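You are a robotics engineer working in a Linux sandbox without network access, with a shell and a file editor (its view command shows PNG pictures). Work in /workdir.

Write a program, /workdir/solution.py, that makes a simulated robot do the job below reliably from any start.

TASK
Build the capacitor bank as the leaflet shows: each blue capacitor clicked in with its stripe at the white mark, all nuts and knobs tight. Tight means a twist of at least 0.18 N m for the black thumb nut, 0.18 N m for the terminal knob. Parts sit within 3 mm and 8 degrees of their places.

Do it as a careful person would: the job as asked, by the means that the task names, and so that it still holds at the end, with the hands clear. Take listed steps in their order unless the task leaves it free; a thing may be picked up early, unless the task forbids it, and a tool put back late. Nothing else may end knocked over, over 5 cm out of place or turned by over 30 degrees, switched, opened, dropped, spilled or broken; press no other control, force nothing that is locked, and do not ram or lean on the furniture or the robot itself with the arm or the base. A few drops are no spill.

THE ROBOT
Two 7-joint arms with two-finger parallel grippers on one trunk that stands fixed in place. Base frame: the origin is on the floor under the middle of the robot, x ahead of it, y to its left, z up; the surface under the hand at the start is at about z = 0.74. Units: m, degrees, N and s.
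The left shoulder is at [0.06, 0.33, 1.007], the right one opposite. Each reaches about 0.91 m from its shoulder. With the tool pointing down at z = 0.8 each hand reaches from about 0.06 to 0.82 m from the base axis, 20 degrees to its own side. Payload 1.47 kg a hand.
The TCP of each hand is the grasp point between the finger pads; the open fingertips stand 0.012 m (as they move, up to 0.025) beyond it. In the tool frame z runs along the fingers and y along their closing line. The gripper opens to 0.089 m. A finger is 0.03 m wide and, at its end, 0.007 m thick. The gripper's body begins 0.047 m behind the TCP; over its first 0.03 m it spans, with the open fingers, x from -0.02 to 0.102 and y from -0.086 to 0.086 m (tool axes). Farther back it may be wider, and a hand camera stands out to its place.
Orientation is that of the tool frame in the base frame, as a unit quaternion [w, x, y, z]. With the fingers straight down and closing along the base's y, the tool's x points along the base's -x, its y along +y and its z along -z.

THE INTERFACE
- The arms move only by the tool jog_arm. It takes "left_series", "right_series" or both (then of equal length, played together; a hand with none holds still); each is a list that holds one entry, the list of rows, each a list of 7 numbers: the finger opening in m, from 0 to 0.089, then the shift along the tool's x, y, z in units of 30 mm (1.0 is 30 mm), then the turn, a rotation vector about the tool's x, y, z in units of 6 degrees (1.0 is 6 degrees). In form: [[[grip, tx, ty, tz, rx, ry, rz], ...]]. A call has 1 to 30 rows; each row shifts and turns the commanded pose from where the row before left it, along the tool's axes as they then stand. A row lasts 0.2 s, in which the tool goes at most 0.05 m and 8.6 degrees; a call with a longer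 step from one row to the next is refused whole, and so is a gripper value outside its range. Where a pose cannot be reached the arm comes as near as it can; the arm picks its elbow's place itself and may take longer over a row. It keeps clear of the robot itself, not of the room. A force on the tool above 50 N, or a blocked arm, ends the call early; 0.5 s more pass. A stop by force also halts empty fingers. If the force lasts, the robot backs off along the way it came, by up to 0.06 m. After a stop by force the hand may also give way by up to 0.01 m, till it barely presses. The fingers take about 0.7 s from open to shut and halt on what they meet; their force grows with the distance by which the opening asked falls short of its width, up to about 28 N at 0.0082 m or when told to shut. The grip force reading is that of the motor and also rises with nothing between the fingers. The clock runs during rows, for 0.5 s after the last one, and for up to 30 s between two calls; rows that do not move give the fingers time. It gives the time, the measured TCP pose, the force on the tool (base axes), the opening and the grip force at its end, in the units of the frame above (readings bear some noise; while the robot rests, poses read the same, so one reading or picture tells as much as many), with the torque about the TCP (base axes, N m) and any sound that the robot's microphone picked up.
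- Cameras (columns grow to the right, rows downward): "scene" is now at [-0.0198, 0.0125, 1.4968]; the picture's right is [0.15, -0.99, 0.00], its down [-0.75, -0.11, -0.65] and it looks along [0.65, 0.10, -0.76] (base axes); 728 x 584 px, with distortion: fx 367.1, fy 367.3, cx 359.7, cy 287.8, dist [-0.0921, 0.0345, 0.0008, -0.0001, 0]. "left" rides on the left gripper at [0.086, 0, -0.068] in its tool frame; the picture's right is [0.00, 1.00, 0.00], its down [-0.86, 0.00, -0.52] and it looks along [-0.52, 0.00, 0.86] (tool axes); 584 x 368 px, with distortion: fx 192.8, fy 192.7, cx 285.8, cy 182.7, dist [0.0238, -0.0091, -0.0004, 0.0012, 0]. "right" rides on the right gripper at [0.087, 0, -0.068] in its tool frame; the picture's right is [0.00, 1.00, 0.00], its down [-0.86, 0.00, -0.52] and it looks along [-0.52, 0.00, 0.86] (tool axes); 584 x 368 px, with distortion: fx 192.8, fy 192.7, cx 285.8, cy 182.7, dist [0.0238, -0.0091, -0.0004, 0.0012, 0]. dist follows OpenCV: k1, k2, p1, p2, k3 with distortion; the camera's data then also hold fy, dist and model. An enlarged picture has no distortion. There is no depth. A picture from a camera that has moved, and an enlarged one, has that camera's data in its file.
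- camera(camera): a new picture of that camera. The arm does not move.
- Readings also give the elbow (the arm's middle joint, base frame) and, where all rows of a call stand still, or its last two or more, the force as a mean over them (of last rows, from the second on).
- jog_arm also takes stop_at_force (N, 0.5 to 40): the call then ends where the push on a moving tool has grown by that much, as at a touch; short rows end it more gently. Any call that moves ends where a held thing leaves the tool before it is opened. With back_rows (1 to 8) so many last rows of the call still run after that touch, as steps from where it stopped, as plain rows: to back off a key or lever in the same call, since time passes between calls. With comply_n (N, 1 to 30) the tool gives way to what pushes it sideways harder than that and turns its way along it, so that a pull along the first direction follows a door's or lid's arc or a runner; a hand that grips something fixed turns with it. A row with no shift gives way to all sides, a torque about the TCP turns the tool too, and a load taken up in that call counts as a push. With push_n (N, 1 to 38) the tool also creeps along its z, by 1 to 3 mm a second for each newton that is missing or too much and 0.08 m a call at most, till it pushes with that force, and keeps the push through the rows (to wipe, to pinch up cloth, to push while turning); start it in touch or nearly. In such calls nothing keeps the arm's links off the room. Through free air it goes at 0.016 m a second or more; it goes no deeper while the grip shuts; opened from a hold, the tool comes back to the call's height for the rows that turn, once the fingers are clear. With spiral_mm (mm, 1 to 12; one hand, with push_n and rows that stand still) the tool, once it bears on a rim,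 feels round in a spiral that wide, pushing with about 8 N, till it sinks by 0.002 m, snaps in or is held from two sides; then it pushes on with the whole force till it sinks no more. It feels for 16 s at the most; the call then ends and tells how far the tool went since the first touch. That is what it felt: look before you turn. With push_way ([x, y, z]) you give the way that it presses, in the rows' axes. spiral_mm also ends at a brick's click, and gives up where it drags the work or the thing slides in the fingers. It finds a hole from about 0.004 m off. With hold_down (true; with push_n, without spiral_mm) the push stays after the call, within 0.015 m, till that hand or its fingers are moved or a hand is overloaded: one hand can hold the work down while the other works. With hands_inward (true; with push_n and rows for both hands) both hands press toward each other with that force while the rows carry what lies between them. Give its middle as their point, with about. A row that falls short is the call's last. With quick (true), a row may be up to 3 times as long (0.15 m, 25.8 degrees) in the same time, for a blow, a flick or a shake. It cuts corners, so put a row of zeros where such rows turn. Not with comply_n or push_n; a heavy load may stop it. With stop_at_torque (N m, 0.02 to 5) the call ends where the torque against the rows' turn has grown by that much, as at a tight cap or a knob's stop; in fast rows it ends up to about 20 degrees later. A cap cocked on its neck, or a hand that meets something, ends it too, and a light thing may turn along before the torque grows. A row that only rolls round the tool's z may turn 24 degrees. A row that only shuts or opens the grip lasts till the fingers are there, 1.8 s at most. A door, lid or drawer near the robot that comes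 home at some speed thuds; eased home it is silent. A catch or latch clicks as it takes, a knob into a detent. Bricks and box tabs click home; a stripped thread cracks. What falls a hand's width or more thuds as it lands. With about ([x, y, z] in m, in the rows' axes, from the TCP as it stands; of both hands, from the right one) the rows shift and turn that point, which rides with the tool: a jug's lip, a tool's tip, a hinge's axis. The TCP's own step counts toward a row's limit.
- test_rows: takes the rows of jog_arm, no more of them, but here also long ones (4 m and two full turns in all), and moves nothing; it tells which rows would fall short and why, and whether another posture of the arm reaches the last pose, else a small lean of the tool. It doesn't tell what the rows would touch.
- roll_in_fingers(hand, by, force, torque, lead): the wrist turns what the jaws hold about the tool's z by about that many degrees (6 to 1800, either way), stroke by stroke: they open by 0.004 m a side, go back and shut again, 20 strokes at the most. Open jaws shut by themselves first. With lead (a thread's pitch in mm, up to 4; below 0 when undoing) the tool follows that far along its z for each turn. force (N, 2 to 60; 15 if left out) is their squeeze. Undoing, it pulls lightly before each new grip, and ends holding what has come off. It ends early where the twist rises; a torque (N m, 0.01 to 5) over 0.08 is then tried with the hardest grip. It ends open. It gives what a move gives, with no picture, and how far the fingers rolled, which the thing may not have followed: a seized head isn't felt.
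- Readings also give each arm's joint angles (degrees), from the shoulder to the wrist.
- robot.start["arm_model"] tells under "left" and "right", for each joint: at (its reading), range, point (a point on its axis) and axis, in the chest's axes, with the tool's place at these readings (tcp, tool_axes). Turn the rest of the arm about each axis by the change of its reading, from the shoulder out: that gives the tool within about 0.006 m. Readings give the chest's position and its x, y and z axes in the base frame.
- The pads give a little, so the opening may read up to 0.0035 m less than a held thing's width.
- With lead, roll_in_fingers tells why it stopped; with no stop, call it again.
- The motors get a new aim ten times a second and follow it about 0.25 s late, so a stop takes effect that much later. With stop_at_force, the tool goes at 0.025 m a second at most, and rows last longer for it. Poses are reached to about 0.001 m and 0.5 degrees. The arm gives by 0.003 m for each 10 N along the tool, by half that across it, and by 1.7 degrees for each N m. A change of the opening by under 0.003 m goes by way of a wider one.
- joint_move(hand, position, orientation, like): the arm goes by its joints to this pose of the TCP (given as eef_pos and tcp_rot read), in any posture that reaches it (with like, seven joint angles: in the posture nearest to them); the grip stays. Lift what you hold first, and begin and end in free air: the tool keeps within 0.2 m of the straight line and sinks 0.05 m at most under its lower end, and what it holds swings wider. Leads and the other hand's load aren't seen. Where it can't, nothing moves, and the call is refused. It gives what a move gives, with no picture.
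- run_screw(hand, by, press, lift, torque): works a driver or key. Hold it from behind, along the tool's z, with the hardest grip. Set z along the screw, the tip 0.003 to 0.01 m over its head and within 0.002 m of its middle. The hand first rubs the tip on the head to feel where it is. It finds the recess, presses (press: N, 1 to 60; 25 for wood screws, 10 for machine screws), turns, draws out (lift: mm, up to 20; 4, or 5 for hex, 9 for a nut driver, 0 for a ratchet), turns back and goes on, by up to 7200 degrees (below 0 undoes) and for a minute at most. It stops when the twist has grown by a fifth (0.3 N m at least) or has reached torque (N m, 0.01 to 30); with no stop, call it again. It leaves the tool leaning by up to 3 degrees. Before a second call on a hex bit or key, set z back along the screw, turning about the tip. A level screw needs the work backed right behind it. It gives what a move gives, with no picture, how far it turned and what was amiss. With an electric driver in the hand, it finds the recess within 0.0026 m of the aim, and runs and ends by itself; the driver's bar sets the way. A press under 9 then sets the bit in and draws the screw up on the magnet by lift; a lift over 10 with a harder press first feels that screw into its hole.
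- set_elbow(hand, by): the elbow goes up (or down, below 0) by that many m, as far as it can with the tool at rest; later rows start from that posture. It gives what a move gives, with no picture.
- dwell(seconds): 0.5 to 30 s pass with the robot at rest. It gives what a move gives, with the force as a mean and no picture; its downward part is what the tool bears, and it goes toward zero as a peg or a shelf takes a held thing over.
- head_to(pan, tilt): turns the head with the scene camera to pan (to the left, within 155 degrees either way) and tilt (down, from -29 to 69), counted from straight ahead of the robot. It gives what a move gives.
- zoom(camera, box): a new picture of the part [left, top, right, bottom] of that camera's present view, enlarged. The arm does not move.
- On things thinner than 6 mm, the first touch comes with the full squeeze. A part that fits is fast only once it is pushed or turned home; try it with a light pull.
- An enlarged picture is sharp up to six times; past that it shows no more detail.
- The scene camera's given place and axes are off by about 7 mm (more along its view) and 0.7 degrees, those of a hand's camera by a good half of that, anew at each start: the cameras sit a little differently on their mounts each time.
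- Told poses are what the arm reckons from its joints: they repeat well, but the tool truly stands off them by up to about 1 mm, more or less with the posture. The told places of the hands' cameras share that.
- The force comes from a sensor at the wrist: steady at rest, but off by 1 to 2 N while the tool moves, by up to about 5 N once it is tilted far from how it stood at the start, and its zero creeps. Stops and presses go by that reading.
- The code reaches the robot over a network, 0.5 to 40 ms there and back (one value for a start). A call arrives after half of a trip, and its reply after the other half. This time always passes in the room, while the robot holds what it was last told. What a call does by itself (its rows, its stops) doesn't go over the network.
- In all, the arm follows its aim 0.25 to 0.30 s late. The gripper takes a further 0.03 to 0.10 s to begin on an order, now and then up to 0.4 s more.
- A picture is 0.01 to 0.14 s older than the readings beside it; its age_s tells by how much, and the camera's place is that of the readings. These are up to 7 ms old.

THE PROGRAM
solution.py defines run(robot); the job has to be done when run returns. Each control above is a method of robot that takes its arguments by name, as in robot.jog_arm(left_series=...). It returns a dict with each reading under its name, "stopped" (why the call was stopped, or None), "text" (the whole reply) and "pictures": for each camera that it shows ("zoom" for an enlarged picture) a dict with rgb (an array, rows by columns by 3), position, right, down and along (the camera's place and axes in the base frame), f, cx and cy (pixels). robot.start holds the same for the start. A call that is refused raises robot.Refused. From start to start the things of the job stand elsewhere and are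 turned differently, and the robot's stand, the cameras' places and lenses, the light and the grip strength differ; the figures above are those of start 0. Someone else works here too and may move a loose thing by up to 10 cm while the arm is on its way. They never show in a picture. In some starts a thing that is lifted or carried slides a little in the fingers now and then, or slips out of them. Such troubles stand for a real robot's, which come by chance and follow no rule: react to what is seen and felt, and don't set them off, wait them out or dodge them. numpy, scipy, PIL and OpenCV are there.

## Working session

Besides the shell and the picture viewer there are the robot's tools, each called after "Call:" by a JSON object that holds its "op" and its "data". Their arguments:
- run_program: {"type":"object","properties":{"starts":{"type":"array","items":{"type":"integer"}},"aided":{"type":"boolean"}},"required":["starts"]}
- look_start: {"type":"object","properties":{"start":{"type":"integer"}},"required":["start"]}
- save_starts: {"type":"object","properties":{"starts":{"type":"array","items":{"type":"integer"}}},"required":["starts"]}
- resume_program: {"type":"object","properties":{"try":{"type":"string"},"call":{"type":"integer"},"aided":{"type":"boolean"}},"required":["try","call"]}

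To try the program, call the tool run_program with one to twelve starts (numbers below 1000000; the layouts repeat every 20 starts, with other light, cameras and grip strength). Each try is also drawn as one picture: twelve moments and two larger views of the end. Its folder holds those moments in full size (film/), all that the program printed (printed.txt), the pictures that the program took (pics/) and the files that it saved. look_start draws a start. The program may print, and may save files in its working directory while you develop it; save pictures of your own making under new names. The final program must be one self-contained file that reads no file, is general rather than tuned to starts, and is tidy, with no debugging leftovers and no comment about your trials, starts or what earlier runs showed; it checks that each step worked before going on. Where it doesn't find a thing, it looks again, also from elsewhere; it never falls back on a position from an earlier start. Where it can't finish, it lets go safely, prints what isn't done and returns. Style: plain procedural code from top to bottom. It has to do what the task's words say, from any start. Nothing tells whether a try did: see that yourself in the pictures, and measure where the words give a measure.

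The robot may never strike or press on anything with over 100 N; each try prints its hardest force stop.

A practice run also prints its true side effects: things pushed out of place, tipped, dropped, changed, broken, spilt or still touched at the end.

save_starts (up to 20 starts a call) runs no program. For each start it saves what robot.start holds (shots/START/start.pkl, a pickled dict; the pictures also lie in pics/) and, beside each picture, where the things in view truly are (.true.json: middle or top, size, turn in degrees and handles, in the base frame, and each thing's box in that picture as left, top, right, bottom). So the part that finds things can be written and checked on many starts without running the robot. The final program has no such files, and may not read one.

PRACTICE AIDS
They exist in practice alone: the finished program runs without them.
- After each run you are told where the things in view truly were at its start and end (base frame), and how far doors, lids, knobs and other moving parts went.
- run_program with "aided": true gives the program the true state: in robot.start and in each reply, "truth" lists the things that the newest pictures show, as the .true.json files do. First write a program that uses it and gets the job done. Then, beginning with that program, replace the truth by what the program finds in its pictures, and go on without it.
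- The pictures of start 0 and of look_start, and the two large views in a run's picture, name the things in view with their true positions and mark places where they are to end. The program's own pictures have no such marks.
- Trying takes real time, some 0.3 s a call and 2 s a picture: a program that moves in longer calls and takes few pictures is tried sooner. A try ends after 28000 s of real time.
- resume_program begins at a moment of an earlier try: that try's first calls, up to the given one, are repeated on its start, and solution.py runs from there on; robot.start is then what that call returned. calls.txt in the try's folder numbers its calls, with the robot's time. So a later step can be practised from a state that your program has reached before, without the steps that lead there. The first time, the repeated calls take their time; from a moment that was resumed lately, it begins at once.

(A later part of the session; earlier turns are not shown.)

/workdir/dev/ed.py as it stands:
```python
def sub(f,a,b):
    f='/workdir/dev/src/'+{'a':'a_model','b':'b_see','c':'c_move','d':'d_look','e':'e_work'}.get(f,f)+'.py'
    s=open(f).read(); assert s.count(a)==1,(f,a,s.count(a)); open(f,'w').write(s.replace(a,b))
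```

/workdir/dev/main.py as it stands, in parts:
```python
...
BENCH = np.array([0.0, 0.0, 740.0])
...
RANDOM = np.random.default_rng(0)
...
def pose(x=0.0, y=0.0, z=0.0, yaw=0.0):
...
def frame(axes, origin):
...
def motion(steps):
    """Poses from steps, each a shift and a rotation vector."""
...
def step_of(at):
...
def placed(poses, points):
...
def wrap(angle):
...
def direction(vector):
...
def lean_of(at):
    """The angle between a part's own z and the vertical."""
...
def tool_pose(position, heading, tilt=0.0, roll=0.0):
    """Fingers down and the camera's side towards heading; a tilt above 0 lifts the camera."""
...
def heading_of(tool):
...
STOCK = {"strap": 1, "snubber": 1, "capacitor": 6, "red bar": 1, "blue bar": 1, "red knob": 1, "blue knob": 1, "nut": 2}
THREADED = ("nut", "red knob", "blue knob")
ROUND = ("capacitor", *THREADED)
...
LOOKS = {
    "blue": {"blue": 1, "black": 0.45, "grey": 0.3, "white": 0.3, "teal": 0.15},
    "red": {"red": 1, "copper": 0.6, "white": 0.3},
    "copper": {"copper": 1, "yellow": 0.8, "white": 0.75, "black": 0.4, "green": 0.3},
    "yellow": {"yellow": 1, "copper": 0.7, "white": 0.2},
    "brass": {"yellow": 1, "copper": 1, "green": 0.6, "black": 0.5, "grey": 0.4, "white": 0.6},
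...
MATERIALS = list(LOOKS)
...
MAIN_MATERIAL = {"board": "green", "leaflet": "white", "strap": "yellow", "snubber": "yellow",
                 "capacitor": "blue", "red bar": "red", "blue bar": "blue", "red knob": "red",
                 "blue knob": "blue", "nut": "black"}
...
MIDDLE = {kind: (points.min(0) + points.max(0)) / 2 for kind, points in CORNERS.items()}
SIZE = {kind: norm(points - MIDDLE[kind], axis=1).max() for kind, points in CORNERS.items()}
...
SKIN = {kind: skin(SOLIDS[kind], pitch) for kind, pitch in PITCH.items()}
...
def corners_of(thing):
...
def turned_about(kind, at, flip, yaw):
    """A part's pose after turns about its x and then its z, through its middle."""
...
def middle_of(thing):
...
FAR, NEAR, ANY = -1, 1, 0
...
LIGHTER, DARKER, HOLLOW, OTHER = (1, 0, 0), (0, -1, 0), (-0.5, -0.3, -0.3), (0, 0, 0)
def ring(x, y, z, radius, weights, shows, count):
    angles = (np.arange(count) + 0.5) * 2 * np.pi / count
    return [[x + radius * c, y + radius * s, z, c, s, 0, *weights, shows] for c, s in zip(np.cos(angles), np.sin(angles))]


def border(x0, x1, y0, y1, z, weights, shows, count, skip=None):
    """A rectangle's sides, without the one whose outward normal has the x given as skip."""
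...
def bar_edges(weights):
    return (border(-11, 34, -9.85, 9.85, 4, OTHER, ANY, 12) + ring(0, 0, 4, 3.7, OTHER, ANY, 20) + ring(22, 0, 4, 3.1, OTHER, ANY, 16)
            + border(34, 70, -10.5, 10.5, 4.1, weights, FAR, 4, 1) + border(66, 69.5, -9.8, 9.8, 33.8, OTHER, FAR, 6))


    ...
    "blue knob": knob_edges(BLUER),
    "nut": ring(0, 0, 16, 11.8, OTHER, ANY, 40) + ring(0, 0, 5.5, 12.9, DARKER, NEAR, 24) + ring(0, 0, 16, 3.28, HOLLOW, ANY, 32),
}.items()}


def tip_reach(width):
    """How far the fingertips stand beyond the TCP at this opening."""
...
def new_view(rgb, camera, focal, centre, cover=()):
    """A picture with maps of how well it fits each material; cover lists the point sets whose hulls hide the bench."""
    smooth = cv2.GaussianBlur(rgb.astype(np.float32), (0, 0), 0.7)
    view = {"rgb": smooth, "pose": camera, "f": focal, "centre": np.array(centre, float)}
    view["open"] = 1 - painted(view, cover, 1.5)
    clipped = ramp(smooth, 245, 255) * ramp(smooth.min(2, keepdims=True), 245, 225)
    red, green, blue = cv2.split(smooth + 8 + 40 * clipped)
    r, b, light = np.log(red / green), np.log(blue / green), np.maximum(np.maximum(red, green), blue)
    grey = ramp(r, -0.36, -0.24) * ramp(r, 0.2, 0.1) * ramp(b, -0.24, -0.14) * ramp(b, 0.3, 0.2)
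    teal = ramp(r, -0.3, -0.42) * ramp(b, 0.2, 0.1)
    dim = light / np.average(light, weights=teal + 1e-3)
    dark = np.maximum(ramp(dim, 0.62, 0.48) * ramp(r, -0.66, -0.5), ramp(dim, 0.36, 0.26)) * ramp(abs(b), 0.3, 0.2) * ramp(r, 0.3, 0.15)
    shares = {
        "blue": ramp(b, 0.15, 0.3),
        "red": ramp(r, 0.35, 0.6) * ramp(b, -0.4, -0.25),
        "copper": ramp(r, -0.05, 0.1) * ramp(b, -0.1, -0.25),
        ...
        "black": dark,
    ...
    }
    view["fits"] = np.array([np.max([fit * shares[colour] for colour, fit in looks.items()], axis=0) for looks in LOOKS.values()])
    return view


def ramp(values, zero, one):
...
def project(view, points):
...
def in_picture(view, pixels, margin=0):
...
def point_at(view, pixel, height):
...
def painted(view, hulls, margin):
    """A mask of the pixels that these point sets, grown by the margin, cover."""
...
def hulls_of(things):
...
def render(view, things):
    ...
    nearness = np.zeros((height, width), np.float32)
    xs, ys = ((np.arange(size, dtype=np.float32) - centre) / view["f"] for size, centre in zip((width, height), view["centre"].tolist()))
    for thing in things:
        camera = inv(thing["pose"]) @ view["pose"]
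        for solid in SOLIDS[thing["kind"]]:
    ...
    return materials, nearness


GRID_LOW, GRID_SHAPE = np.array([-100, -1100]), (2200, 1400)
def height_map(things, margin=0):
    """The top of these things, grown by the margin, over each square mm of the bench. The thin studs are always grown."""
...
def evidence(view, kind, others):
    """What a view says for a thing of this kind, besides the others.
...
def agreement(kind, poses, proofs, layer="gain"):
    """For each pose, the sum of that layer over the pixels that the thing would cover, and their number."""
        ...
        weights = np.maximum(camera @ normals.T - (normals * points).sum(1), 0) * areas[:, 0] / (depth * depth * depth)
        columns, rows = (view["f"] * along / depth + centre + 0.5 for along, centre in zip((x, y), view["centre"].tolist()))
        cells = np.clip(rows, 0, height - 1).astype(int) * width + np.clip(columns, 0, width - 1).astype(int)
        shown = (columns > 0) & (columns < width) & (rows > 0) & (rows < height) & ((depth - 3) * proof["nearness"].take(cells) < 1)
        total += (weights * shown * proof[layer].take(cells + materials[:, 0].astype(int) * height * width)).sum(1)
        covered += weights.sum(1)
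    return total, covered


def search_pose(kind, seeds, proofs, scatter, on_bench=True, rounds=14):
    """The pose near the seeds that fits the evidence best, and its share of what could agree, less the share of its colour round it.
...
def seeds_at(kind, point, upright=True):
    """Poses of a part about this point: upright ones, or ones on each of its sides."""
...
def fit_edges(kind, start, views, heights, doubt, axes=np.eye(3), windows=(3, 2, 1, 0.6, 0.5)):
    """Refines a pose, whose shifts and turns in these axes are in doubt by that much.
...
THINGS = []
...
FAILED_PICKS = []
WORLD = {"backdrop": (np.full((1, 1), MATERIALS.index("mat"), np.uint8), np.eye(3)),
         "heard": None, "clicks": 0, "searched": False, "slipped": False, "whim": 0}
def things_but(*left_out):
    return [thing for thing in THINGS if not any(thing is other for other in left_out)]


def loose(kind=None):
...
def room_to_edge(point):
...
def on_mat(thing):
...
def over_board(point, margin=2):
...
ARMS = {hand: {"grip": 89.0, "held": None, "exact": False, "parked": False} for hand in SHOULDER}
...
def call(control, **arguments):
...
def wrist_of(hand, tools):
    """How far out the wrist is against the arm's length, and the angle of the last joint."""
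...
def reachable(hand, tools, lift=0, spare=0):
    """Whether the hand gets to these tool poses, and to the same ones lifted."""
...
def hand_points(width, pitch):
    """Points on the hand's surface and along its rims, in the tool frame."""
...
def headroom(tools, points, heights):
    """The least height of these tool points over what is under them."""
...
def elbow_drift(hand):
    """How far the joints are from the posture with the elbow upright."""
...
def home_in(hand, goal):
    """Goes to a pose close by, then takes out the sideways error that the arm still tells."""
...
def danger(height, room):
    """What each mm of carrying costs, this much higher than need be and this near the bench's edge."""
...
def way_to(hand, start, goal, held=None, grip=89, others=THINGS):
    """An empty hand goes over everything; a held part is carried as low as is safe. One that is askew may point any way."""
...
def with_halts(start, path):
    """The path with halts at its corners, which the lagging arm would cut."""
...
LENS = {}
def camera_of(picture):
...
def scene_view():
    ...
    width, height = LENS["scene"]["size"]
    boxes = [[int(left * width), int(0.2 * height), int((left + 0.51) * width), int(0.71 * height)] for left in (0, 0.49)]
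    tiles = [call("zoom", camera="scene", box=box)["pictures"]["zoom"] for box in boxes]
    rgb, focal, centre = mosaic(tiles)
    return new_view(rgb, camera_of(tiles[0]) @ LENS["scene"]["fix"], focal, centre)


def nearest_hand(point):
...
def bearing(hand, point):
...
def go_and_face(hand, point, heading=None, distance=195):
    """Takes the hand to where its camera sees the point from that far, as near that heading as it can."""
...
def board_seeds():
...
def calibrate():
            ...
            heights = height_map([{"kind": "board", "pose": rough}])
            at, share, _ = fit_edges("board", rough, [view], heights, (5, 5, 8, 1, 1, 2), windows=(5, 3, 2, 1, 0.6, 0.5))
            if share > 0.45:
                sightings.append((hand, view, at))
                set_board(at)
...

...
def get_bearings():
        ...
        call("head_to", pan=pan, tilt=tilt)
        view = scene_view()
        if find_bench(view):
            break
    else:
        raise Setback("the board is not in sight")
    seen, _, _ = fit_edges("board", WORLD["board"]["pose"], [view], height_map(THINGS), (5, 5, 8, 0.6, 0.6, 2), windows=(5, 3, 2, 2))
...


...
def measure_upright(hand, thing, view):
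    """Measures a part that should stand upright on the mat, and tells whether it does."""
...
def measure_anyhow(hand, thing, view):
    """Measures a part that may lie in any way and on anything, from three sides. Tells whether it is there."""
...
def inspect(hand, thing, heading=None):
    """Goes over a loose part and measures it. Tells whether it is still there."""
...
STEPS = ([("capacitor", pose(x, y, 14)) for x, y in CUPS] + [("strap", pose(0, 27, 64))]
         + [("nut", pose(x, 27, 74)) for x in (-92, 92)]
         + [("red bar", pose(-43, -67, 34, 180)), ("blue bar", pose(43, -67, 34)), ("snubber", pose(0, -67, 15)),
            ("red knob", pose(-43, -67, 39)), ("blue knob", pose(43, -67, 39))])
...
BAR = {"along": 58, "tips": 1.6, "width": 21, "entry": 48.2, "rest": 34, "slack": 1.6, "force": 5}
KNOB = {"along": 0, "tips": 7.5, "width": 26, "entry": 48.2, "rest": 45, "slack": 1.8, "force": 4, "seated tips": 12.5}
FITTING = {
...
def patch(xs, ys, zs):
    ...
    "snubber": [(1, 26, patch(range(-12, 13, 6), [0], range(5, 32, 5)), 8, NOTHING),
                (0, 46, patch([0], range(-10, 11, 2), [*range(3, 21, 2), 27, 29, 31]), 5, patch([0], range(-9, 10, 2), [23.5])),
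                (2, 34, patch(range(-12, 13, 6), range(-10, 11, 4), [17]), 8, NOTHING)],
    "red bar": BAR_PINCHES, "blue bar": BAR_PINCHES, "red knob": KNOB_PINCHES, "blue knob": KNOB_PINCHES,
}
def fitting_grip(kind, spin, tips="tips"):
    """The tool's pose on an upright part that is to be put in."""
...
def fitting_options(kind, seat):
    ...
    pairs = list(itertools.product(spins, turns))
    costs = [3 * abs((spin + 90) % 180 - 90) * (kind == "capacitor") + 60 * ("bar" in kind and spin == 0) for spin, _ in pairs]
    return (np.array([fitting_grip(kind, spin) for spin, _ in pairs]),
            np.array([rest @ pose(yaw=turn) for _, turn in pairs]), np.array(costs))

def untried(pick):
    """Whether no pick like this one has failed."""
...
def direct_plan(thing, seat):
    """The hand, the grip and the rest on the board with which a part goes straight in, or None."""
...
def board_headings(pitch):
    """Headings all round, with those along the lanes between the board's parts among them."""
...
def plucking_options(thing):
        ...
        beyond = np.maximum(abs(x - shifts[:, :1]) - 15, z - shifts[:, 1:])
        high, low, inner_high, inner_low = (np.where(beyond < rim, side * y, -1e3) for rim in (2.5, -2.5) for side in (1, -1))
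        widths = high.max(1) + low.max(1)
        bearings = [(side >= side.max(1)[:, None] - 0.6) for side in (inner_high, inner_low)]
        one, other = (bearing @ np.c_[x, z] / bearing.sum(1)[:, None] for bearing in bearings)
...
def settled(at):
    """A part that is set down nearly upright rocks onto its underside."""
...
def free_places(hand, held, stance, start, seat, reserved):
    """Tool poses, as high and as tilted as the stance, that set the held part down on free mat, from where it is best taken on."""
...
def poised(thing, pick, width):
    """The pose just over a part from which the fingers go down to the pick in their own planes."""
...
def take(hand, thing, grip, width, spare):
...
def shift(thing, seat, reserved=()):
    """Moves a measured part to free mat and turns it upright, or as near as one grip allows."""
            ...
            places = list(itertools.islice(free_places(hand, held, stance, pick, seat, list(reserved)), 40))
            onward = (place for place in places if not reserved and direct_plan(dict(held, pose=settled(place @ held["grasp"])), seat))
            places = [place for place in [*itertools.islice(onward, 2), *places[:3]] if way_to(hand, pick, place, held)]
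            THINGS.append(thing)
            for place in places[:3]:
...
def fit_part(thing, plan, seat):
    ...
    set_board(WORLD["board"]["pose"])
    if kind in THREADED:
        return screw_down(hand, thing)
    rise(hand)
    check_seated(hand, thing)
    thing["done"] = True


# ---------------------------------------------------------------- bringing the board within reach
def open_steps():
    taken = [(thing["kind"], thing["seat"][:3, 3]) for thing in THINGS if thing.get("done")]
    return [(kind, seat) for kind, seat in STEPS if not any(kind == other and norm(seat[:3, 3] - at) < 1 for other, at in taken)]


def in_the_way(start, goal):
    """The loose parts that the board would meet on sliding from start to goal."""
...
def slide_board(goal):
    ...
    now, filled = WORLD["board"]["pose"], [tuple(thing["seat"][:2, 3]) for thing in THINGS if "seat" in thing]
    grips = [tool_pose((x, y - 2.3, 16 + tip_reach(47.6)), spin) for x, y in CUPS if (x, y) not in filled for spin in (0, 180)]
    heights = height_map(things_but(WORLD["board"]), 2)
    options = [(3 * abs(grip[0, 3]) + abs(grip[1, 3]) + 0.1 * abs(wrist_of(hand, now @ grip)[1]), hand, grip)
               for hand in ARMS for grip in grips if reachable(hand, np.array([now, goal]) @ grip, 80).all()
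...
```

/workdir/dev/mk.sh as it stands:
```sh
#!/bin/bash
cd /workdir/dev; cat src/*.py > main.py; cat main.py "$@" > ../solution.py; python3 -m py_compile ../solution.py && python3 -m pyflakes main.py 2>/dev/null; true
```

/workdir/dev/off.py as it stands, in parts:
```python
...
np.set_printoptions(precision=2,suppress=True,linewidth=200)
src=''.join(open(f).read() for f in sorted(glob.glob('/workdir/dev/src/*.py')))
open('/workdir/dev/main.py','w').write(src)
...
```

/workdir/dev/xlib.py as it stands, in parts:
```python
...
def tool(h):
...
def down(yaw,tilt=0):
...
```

```bash
cd /workdir/dev; mkdir -p bak/v5; cp src/*.py bak/v5/; cat > /tmp/tidy.py <<'EOF'
import glob,re
F={f.split('/')[-1][0]:f for f in glob.glob('/workdir/dev/src/*.py')}
L={k:open(f).read().split('\n') for k,f in F.items()}
R=[]
def r(f,n,text,count=1): R.append((f,n,count,text.strip('\n')))
r('a',230,'''
    return [[x + radius * c, y + radius * s, z, c, s, 0, *weights, shows]
            for c, s in zip(np.cos(angles), np.sin(angles))]''')
r('a',254,'''
        for y in (-33, 84):
            rows += ring(104 * side, y, 14.84, 2.85, LIGHTER, ANY, 10)''')
r('a',259,'''
    return (border(-11, 34, -9.85, 9.85, 4, OTHER, ANY, 12)
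            + ring(0, 0, 4, 3.7, OTHER, ANY, 20) + ring(22, 0, 4, 3.1, OTHER, ANY, 16)''')
r('a',281,'''
    "nut": ring(0, 0, 16, 11.8, OTHER, ANY, 40) + ring(0, 0, 5.5, 12.9, DARKER, NEAR, 24)
    + ring(0, 0, 16, 3.28, HOLLOW, ANY, 32),''')
r('b',16,'''
    dark = np.maximum(ramp(dim, 0.62, 0.48) * ramp(r, -0.66, -0.5), ramp(dim, 0.36, 0.26))
    dark *= ramp(abs(b), 0.3, 0.2) * ramp(r, 0.3, 0.15)''')
r('b',28,'''
    view["fits"] = np.array([np.max([fit * shares[colour] for colour, fit in looks.items()], axis=0)
                             for looks in LOOKS.values()])''')
r('b',84,'''
    xs, ys = ((np.arange(size, dtype=np.float32) - centre) / view["f"]
              for size, centre in zip((width, height), view["centre"].tolist()))''')
r('b',105,'''    """The top of these things, grown by the margin, over each square mm of the bench. Studs are always grown."""''')
r('b',149,'''
        alike = np.max([mask * LOOKS[other].get(colour, 0) for other, mask in expected.items()], axis=0)
        scope[k] = view["open"] * (1 - alike)''')
r('b',164,'''
        columns, rows = (view["f"] * along / depth + centre + 0.5
                         for along, centre in zip((x, y), view["centre"].tolist()))''')
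r('b',166,'''
        shown = (columns > 0) & (columns < width) & (rows > 0) & (rows < height)
        shown &= (depth - 3) * proof["nearness"].take(cells) < 1''')
r('b',173,'''
    """The pose near the seeds that fits the evidence best, and its score.

    The score is its share of what could agree, less the share of its colour round it.''',2)
r('b',190,'''
    hulls, main = hulls_of([{"kind": kind, "pose": best[0]}]), MATERIALS.index(MAIN_MATERIAL[kind])
    halos = [proof["gain"][main][painted(proof["view"], hulls, 8) > painted(proof["view"], hulls, 3)]
             for proof in proofs]
    halo = (kind in STOCK) * np.maximum(np.concatenate(halos + [[0]]), 0).mean()
    return best[0], total.max() / max(scope[0], 0.3 * covered[0]) - halo''',4)
r('b',240,'''
    vertex = 0.5 * (before - after) / np.minimum(before - 2 * top + after, -1e-6)
    offset = offsets[rows, peak] + pitch * np.clip(vertex, -0.5, 0.5)''')
r('b',282,'''
    xs, ys = np.outer(radii, np.cos(angles)), np.outer(radii, np.sin(angles))
    points = np.stack([xs, ys, np.full(xs.shape, 50)], -1)''')
r('b',324,'''
    return [thing for thing in THINGS
            if thing["kind"] in STOCK and "seat" not in thing and kind in (None, thing["kind"])]''')
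r('b',353,'''
    mask = cv2.morphologyEx(mask, cv2.MORPH_OPEN, np.ones((5, 5)))
    contours, _ = cv2.findContours(mask, cv2.RETR_EXTERNAL, cv2.CHAIN_APPROX_SIMPLE)''')
r('b',357,'''
    rim = np.array([point_at(view, pixel, 0)[:2] for pixel in hull], np.float32)
    WORLD["outline"] = cv2.boxPoints(cv2.minAreaRect(rim))''')
r('b',367,'''
    proofs = [evidence(view, "leaflet", [WORLD["board"]])]
    at, share = search_pose("leaflet", seeds, proofs, (30, 30, 0, 0, 0, 8), rounds=24)''')
r('b',381,'''    """Follows the parts on the mat that this view shows within the radius. Forgets any that is gone, and tells so."""''')
r('b',385,'''
        pixels, _ = project(view, corners_of(thing))
        if norm(middle_of(thing)[:2] - view["pose"][:2, 3]) > radius or not in_picture(view, pixels).all():''')
r('b',431,'''    """With every part found, notes the bench's own yellow and black marks, so that none passes for a lost part."""''')
r('c',26,'''
    position = np.array(WORLD["readings"][hand + "_eef_pos"]) * 1000 - BENCH
    return frame(Rotation.from_quat([x, y, z, w]).as_matrix(), position)''')
r('c',162,'''
    outline = ((WORLD["outline"] - GRID_LOW) / 15).round().astype(np.int32)
    bench = cv2.fillConvexPoly(np.zeros(tops.shape, np.uint8), outline, 1)''')
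r('c',168,'''
    tolls = (costs[here] + costs[there]) * norm(spots[here] - spots[there], axis=1)
    links = coo_matrix((tolls, (here, there)), (tops.size,) * 2)''')
r('c',186,'''
    spins = turn, turn - np.copysign(360, turn)
    for vias, spin, timing in itertools.product([detour] * carrying + tracks, spins, range(4)):''')
r('c',198,'''
        counts = 4 * (lengths // 44 + 1).astype(int)
        along = np.r_[0, np.repeat(lengths / counts, counts).cumsum()]''')
r('c',215,'''
            rooms = np.array([room_to_edge(spot) for spot in zip(x, y)])
            cost += danger(np.maximum(z - start[2, 3] - 21, 0), rooms)[1:] @ np.diff(along)''')
r('c',222,'''    """An empty hand goes over everything; a held part is carried as low as is safe. One askew may point any way."""''')
r('c',225,'''
        slips = [pose(z=20, yaw=turn) for turn in range(0, 360, 45)] if "askew" in held else [pose()]
        part = placed(np.array(slips) @ held["grasp"], SKIN[held["kind"]][:, :3])
        points = np.vstack([hand_points(round(held["width"]), 12), *part])''',2)
r('c',256,'''    """Takes the hand to the goal, or to the lowest free place above it. A grip is checked at the board's rim."""''')
r('c',266,'''
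    legs = itertools.groupby(with_halts(arm["aim"], path), lambda at: bool(arm["held"]) and over_board(at[:3, 3], 25))
    for _, leg in legs:''')
r('c',274,'''
    drifted = not arm["held"] and abs(elbow_drift(hand)).max() > 15
    if drifted or not arm["exact"] or norm(miss[:3]) > 2.5 or norm(miss[3:]) > 1.2:''')
r('d',24,'''
        extent = np.ptp(pixels, axis=0) / 2 + margin * LENS[hand]["f"] / depth.min()
        half = size * np.clip((extent / size).max(), 0.1, 0.5)''')
r('d',26,'''
    box = [int(value) for value in (*(middle - half), *(middle + half))]
    picture = call("zoom", camera=hand, box=box)["pictures"]["zoom"]''')
r('d',31,'''
    camera = camera_of(picture) @ LENS[hand]["fix"]
    return new_view(picture["rgb"], camera, picture["f"], (picture["cx"], picture["cy"]), cover)''')
r('d',38,'''
    boxes = [[int(left * width), int(0.2 * height), int((left + 0.51) * width), int(0.71 * height)]
             for left in (0, 0.49)]''')
r('d',81,'''
    heights = height_map(THINGS)
    fits = [fit_edges("board", board_pose(), [view], heights, (4, 4, 0.7, 0.1, 0.1, 1.5), windows=windows)
            for windows in ((2, 1, 0.6, 0.5), (5, 4, 3, 2, 1.4, 1, 0.6, 0.5))]
    at, share, doubt = max(fits, key=lambda fit: fit[1])
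    if share < 0.4 and search:
        proofs, before = [evidence(view, "board", loose())], board_pose()''',5)
r('d',106,'''
            at, share, _ = fit_edges("board", rough, [view], heights, (5, 5, 8, 1, 1, 2),
                                     windows=(5, 3, 2, 1, 0.6, 0.5))''')
r('d',117,'''
        out = [project(dict(view, pose=view["pose"] @ fixes[hand]), truly)[0] - project(view, placed(at, marks))[0]
               for hand, view, at in sightings]
        return np.r_[np.ravel(out), values[3:] / np.tile([5, 5, 5, 0.5, 0.5, 0.5], 2)]''',3)
r('d',139,'''
    seen = fit_edges("board", board_pose(), [view], height_map(THINGS), (5, 5, 8, 0.6, 0.6, 2), windows=(5, 3, 2, 2))[0]''')
r('d',157,'''
    view = scene_view()
    proofs = [evidence(view, "board", loose())]
    at, share = search_pose("board", board_seeds(), proofs, (25, 25, 0, 0, 0, 10), rounds=18)
    if share > 0.3 and norm((at - board_pose())[:2, 3]) > 12:''',3)
r('d',201,'''
    upside_down = turned_about(kind, at, 180, 0)
    if share < 0.5 or (kind in THREADED and search_pose(kind, [upside_down], proofs, (2, 2, 0, 0, 0, 0))[1] > share):''')
r('d',203,'''
    doubt, windows = (3, 3, 0.01, 0.01, 0.01, 0.01 if kind in ROUND else 3), (2 + SIZE[kind] / 20, 3, 2, 1, 0.6, 0.6)
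    at, share, _ = fit_edges(kind, at, [view], height_map(others), doubt, windows=windows)''',2)
r('d',215,'''
        heights = height_map(things_but(thing))
        at, _, _ = fit_edges("capacitor", thing["pose"], [view], heights, (1, 1, 0.01, 0.01, 0.01, 0.01))''')
r('d',230,'''
        aside = bearing(hand, point) + np.clip(wrap(start + turn), -150, 150)
        go_and_face(hand, point, direction(turn * axis) + 15 if endwise else aside)''')
r('d',233,'''
        seeds = [thing["pose"]] * 4 + seeds_at(kind, point, False)
        at, _ = search_pose(kind, seeds, proofs, (8, 8, 12, 15, 15, 15), False, 20)''')
r('d',235,'''
    sides = [[turned_about(kind, at, flip, yaw) for yaw in range(0, 360, 45)] for flip in (0, 180)]
    fits = [search_pose(kind, seeds, proofs, (2, 2, 2, 6, 6, 8), False, 18) for seeds in sides]
    at, share = max(fits, key=lambda fit: agreement(kind, fit[0][None], proofs)[0])''',2)
r('d',259,'''
        upright = lean_of(thing["pose"]) < 10 and on_mat(thing)
        if (upright and measure_upright(hand, thing, view)) or measure_anyhow(hand, thing, view):''')
r('d',268,'''    """Measures how the held part sits in the fingers, and tells whether it could. A slide under the least is none."""''')
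r('d',277,'''
        found = fit_edges(kind, start, [view], flat, doubt, tool[:3, :3], (2, 1, 0.6, 0.6))
        best = max(best, found, key=lambda fit: fit[1])''')
r('e',12,'''
BAR = dict(along=58, tips=1.6, width=21, entry=48.2, rest=34, slack=1.6, force=5)
KNOB = dict(along=0, tips=7.5, width=26, entry=48.2, rest=45, slack=1.8, force=4, seated_tips=12.5)
FITTING = {
    "capacitor": dict(along=0, tips=12, width=35, entry=24, rest=14, force=17, seated_tips=50),
    "strap": dict(along=0, tips=2, width=40, entry=82.5, rest=64, slack=2.5, force=5),
    "nut": dict(along=0, tips=2, width=26, entry=82.5, rest=79.8, slack=1.4, force=4, seated_tips=3),
    "snubber": dict(along=0, tips=10, width=26, entry=25.2, rest=15, slack=2.5, force=5),''',7)
r('e',40,'''
                (0, 46, patch([0], range(-10, 11, 2), [*range(3, 21, 2), 27, 29, 31]), 5,
                 patch([0], range(-9, 10, 2), [23.5])),''')
r('e',54,'''
    if kind in THREADED:
        spins, turns = range(0, 360, 20), range(0, 360, 30)
    elif kind == "capacitor":
        spins, turns = (0, 180, 12, -12, 168, -168, 24, -24), (0,)
    else:
        spins, turns = (0, 180), (0, 180) if kind == "strap" else (0,)''',2)
r('e',58,'''
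    costs = [3 * abs((spin + 90) % 180 - 90) * (kind == "capacitor") + 60 * ("bar" in kind and spin == 0)
             for spin, _ in pairs]''')
r('e',65,'''
    steps = (step_of(inv(other) @ pick) for other in FAILED_PICKS)
    return not any(norm(step[:3]) < 12 and norm(step[3:]) < 18 for step in steps)''')
r('e',76,'''
        first, last = wrist_of(hand, picks)[1], wrist_of(hand, places)[1]
        total = costs + 0.5 * abs(first - last) + 0.3 * abs(last) + 0.1 * abs(first) + 25 * ARMS[hand]["parked"]
        total += whim(len(total))
        possible = reachable(hand, picks, 80) & reachable(hand, places, 50)
        options += [(total[k], hand, k) for k in np.flatnonzero(possible)]''',4)
r('e',84,'''
            held = {"kind": kind, "grasp": inv(grips[k]), "width": width}
            if way_to(hand, picks[k], places[k], held, others=things_but(thing)):''')
r('e',103,'''
    costs = (90 * least / np.clip(touching.sum(1), 1, 3 * least) + 4 * np.maximum(9 - depth, 0)
             + 0.5 * abs(on[..., 0].mean(1)))''')
r('e',114,'''    They come as arrays of costs, widths, grips in the part's frame, and the tool's heights and tilts at setting down.''')
r('e',118,'''
    flank = (1, 0, 0) if kind in ROUND else (0, 1, 0)
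    another_go = 20 if over_board(placed(at, [MIDDLE[kind]])[0], 30) else 250''')
r('e',152,'''
        total = costs + 0.15 * abs(wrist_of(hand, picks)[1]) + 40 * ARMS[hand]["parked"] + whim(len(costs))
        options += [(total[k], hand, widths[k], grips[k], heights[k], tilts[k], 0)
                    for k in np.flatnonzero(reachable(hand, picks, 85))]''',2)
r('e',171,'''
    shifts = np.array(list(itertools.product(range(-4 * span, 4 * span + 1, 3), range(-2 * span, 2 * span + 6, 2))))''')
r('e',176,'''
        high, low, inner_high, inner_low = (np.where(beyond < rim, side * y, -1e3)
                                            for rim in (2.5, -2.5) for side in (1, -1))''')
r('e',201,'''    """Tool poses, as high and tilted as the stance, that set the held part on free mat, the handiest to go on first."""''')
r('e',204,'''
    spots = [spot for spot in itertools.product(range(200, 760, 25), range(-600, 601, 25))
             if room_to_edge(spot) > 45 + 0.4 * SIZE[kind]]''')
r('e',276,'''    """Lifts a part a little. If the board comes along, leaves the part there: it may be in its seat after all."""''')
r('e',331,'''
                places = free_places(hand, held, pose(*-tool[:2, 3]) @ down, tool, None, [])
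                for place in itertools.islice(places, skipped, skipped + 10):''')
r('e',344,'''
    choices = board_headings(15), range(0, 360, 90), (0, 30), (0, 6, -6, 11, -11), (-2, 6)
    for way, turn, tilt, aside, lift in itertools.product(*choices):''')
r('e',352,'''
            gain = min(gaps[-1], 40) + 3 * min(gaps.min(), size) - 0.5 * abs(aside) - lift - 0.2 * tilt + whim() / 3''')
r('e',372,'''
            if any(headroom(at, points, heights) < 0.5 for at in (pick, poised(thing, pick, width))):
                continue
            if not untried(pick):''')
r('e',378,'''
            onward = (place for place in places
                      if not reserved and direct_plan(dict(held, pose=settled(place @ held["grasp"])), seat))''')
r('e',455,'''
        highest = 9 if thing["kind"] in THREADED else 3
        if step is not None and norm(step[:2]) < 2.5 and step[2] < highest and norm(step[3:]) < 6:''')
r('e',471,'''
        grip = fitting_grip(kind, heading_of(arm["aim"]), "seated_tips")
        home_in(hand, pose(*(thing["pose"] @ motion(step))[:3, 3]) @ grip)''')
r('e',478,'''
    heights, points, options = height_map(others, 1), hand_points(width, 4), []
    for hand, grip in itertools.product(ARMS, grips):
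        if reachable(hand, at @ grip, 50) and headroom(at @ grip, points, heights) > 0:
            cost = abs(wrist_of(hand, at @ grip)[1]) + 50 * ARMS[hand]["parked"] + 200 * (not untried(at @ grip))
            options.append((cost, hand, grip))''',3)
r('e',509,'''
        grips = [pose(y=outward) @ fitting_grip("capacitor", spin, "seated_tips")
                 for spin in (0, 180, 10, -10, 170, -170)]''')
r('e',543,'''
    return [(kind, seat) for kind, seat in STEPS
            if not any(kind == other and norm(seat[:3, 3] - at) < 1 for other, at in taken)]''')
r('e',586,'''
    grips = [tool_pose((x, y - 2.3, 16 + tip_reach(47.6)), spin)
             for x, y in CUPS if (x, y) not in filled for spin in (0, 180)]''')
r('e',621,'''
        thing = blocking[0]
        if inspect(nearest_hand(middle_of(thing)), thing) and any(other is thing for other in in_the_way(now, goal)):
            seat = next(seat for kind, seat in open_steps() if kind == thing["kind"])
            shift(thing, seat, [{"kind": "board", "pose": at} for at in (goal, (now + goal) / 2)])''',3)
r('e',636,'''
    source = inv(board_pose()) @ np.r_[np.median([middle_of(thing) for thing in loose("capacitor")], axis=0), 1]''')
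r('e',645,'''    """One piece of work towards a step: clears the board, sees to a doubtful part, or finds, moves or fits its own."""''')
for f,n,count,text in sorted(R,key=lambda e:(e[0],-e[1])):
    old='\n'.join(L[f][n-1:n-1+count]); 
    if count>1: print('--',f,n,'|',L[f][n-1].strip()[:50],'...',L[f][n-2+count].strip()[:50])
    L[f][n-1:n-1+count]=text.split('\n')
for k,f in F.items():
    s='\n'.join(L[k]).replace('"seated tips"','"seated_tips"')
    s=re.sub(r'WORLD\["board"\]\["pose"\](?! =[^=])','board_pose()',s)
    open(f,'w').write(s)
EOF
python3 /tmp/tidy.py; cat > /tmp/e1.py <<'EOF'
from ed import sub
sub('b','''def things_but(''','''def board_pose():
    return WORLD["board"]["pose"]


def whim(count=None):
    """Random costs that grow with the setbacks, so that what failed is tried another way."""
    return RANDOM.random(count) * WORLD["whim"]


def things_but(''')
sub('e','RANDOM.random() * WORLD["whim"], hand','whim(), hand')
sub('e','''(bearing @ np.c_[x, z] / bearing.sum(1)[:, None] for bearing in bearings)''','''(side @ np.c_[x, z] / side.sum(1)[:, None] for side in bearings)''')
sub('e','''[pose(*shift) for shift in shifts]''','''[pose(x, y) for x, y in shifts]''')
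EOF
PYTHONPATH=. python3 /tmp/e1.py; ./mk.sh;  for f in src/*.py; do awk -v f=$(basename $f | cut -c1) 'length>120{print f":"NR": "$0}' $f; done; diff <(cat bak/v5/*.py) main.py | grep -c '^[<>]'
```

```text
-- b 190 | hulls = hulls_of([{"kind": kind, "pose": best[0]}] ... return best[0], total.max() / max(scope[0], 0.3 * 
-- b 173 | """The pose near the seeds that fits the evidence  ... 
-- c 225 | grasps = [pose(z=20, yaw=turn) @ held["grasp"] for ... points = np.vstack([hand_points(round(held["width"
-- d 235 | at, share = max((search_pose(kind, [turned_about(k ... for flip in (0, 180)), key=lambda fit: agreement(k
-- d 203 | at, share, _ = fit_edges(kind, at, [view], height_ ... windows=(2 + SIZE[kind] / 20, 3, 2, 1, 0.6, 0.6))
-- d 157 | view, board = scene_view(), WORLD["board"] ... if share > 0.3 and norm((at - board["pose"])[:2, 3
-- d 117 | out = [(project(dict(view, pose=view["pose"] @ fix ... return np.concatenate(out + [values[3:] / np.tile(
-- d 81 | board = WORLD["board"] ... proofs, before = [evidence(view, "board", loose())
-- e 621 | if inspect(nearest_hand(middle_of(blocking[0])), b ... shift(blocking[0], seat, [{"kind": "board", "pose"
-- e 478 | heights = height_map(others, 1) ... for hand in ARMS for grip in grips if reachable(ha
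-- e 152 | total = costs + 0.15 * abs(wrist_of(hand, picks)[1 ... options += [(total[k], hand, widths[k], grips[k], 
-- e 76 | turns = wrist_of(hand, picks)[1], wrist_of(hand, p ... options += [(total[k], hand, k) for k in np.flatno
-- e 54 | spins = range(0, 360, 20) if kind in THREADED else ... turns = range(0, 360, 30) if kind in THREADED else
-- e 12 | BAR = {"along": 58, "tips": 1.6, "width": 21, "ent ... "snubber": {"along": 0, "tips": 10, "width": 26, "
342
```

```bash
cd /workdir/dev; cat > lint.py <<'EOF'
import ast,builtins,re,symtable
s=open('/workdir/dev/main.py').read(); top=symtable.symtable(s,'m','exec'); G={x.get_name() for x in top.get_symbols() if x.is_assigned() or x.is_imported() or x.is_namespace()}|set(dir(builtins))
def walk(t):
    for x in t.get_symbols():
        if x.is_global() and x.is_referenced() and x.get_name() not in G: print('undefined',t.get_name(),x.get_name())
    for c in t.get_children(): walk(c)
walk(top); t=ast.parse(s); names=[]
for n in t.body:
    if isinstance(n,(ast.FunctionDef,ast.ClassDef)): names.append(n.name)
    elif isinstance(n,ast.Assign): names+=[x.id for tg in n.targets for x in ast.walk(tg) if isinstance(x,ast.Name) and isinstance(x.ctx,ast.Store)]
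    elif isinstance(n,(ast.Import,ast.ImportFrom)): names+=[a.asname or a.name for a in n.names]
print('unused',[n for n in names if len(re.findall(r'\b'+n+r'\b',s))<2])
for f in ast.walk(t):
    if isinstance(f,ast.FunctionDef):
        st={x.id for x in ast.walk(f) if isinstance(x,ast.Name) and isinstance(x.ctx,ast.Store)}|{a.arg for a in f.args.args}
        ld={x.id for x in ast.walk(f) if isinstance(x,ast.Name) and isinstance(x.ctx,ast.Load)}
        if st-ld-{'_'}: print(f.name,st-ld-{'_'})
        if st&set(names): print('shadow',f.name,st&set(names))
print('long',sum(len(l)>120 for l in s.splitlines()),'lines',len(s.splitlines()))
EOF
python3 lint.py; grep -n "def search_pose" -A7 main.py; grep -n "def sight_board" -A20 main.py; (time python3 t2.py 0 7 14) 2>&1 | tail -8 | cut -c1-200
```

```text
unused ['run']
long 0 lines 2135
480:def search_pose(kind, seeds, proofs, scatter, on_bench=True, rounds=14):
481-    """The pose near the seeds that fits the evidence best, and its score.
482-
483-    The score is its share of what could agree, less the share of its colour round it.
484-    The scatter of the trial shifts and turns, in base axes, shrinks from round to round.
485-    """
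486-    best = np.array(seeds)
487-    for k in range(rounds):
1167:def sight_board(view, search=True):
1168-    """Measures the board anew, and tells whether this view showed it."""
1169-    heights = height_map(THINGS)
1170-    fits = [fit_edges("board", board_pose(), [view], heights, (4, 4, 0.7, 0.1, 0.1, 1.5), windows=windows)
1171-            for windows in ((2, 1, 0.6, 0.5), (5, 4, 3, 2, 1.4, 1, 0.6, 0.5))]
1172-    at, share, doubt = max(fits, key=lambda fit: fit[1])
1173-    if share < 0.4 and search:
1174-        proofs, before = [evidence(view, "board", loose())], board_pose()
1175-        set_board(search_pose("board", board_seeds(), proofs, (25, 25, 0, 0, 0, 8), rounds=18)[0])
1176-        if sight_board(view, False):
1177-            return True
1178-        set_board(before)
1179-    if share < 0.4 or doubt[:2].max() > 1:
1180-        return False
1181-    set_board(at)
1182-    return True
1183-
1184-
1185-def calibrate():
1186-    """Finds how the hand cameras sit on their mounts, from views of the board all round."""
1187-    board, sightings = WORLD["board"], []
{'strap': 0.98, 'snubber': 0.95, 'capacitor': 0.76, 'red bar': 0.91, 'blue bar': 0.88, 'red knob': 0.85, 'blue knob': 0.74, 'nut': 0.78}
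7 True 8.1s off [ 0.2171 -0.9433] {} []
{'strap': 0.98, 'snubber': 0.88, 'capacitor': 0.83, 'red bar': 0.88, 'red knob': 0.8, 'blue knob': 0.81, 'nut': 0.79, 'blue bar': 0.63}
14 True 8.9s off [13.3842  2.9992] {} []

real	0m26.967s
user	0m22.803s
sys	0m6.104s
```

```bash
cd /workdir/dev; ./mk.sh harness.py
```

```text
(no output)
```

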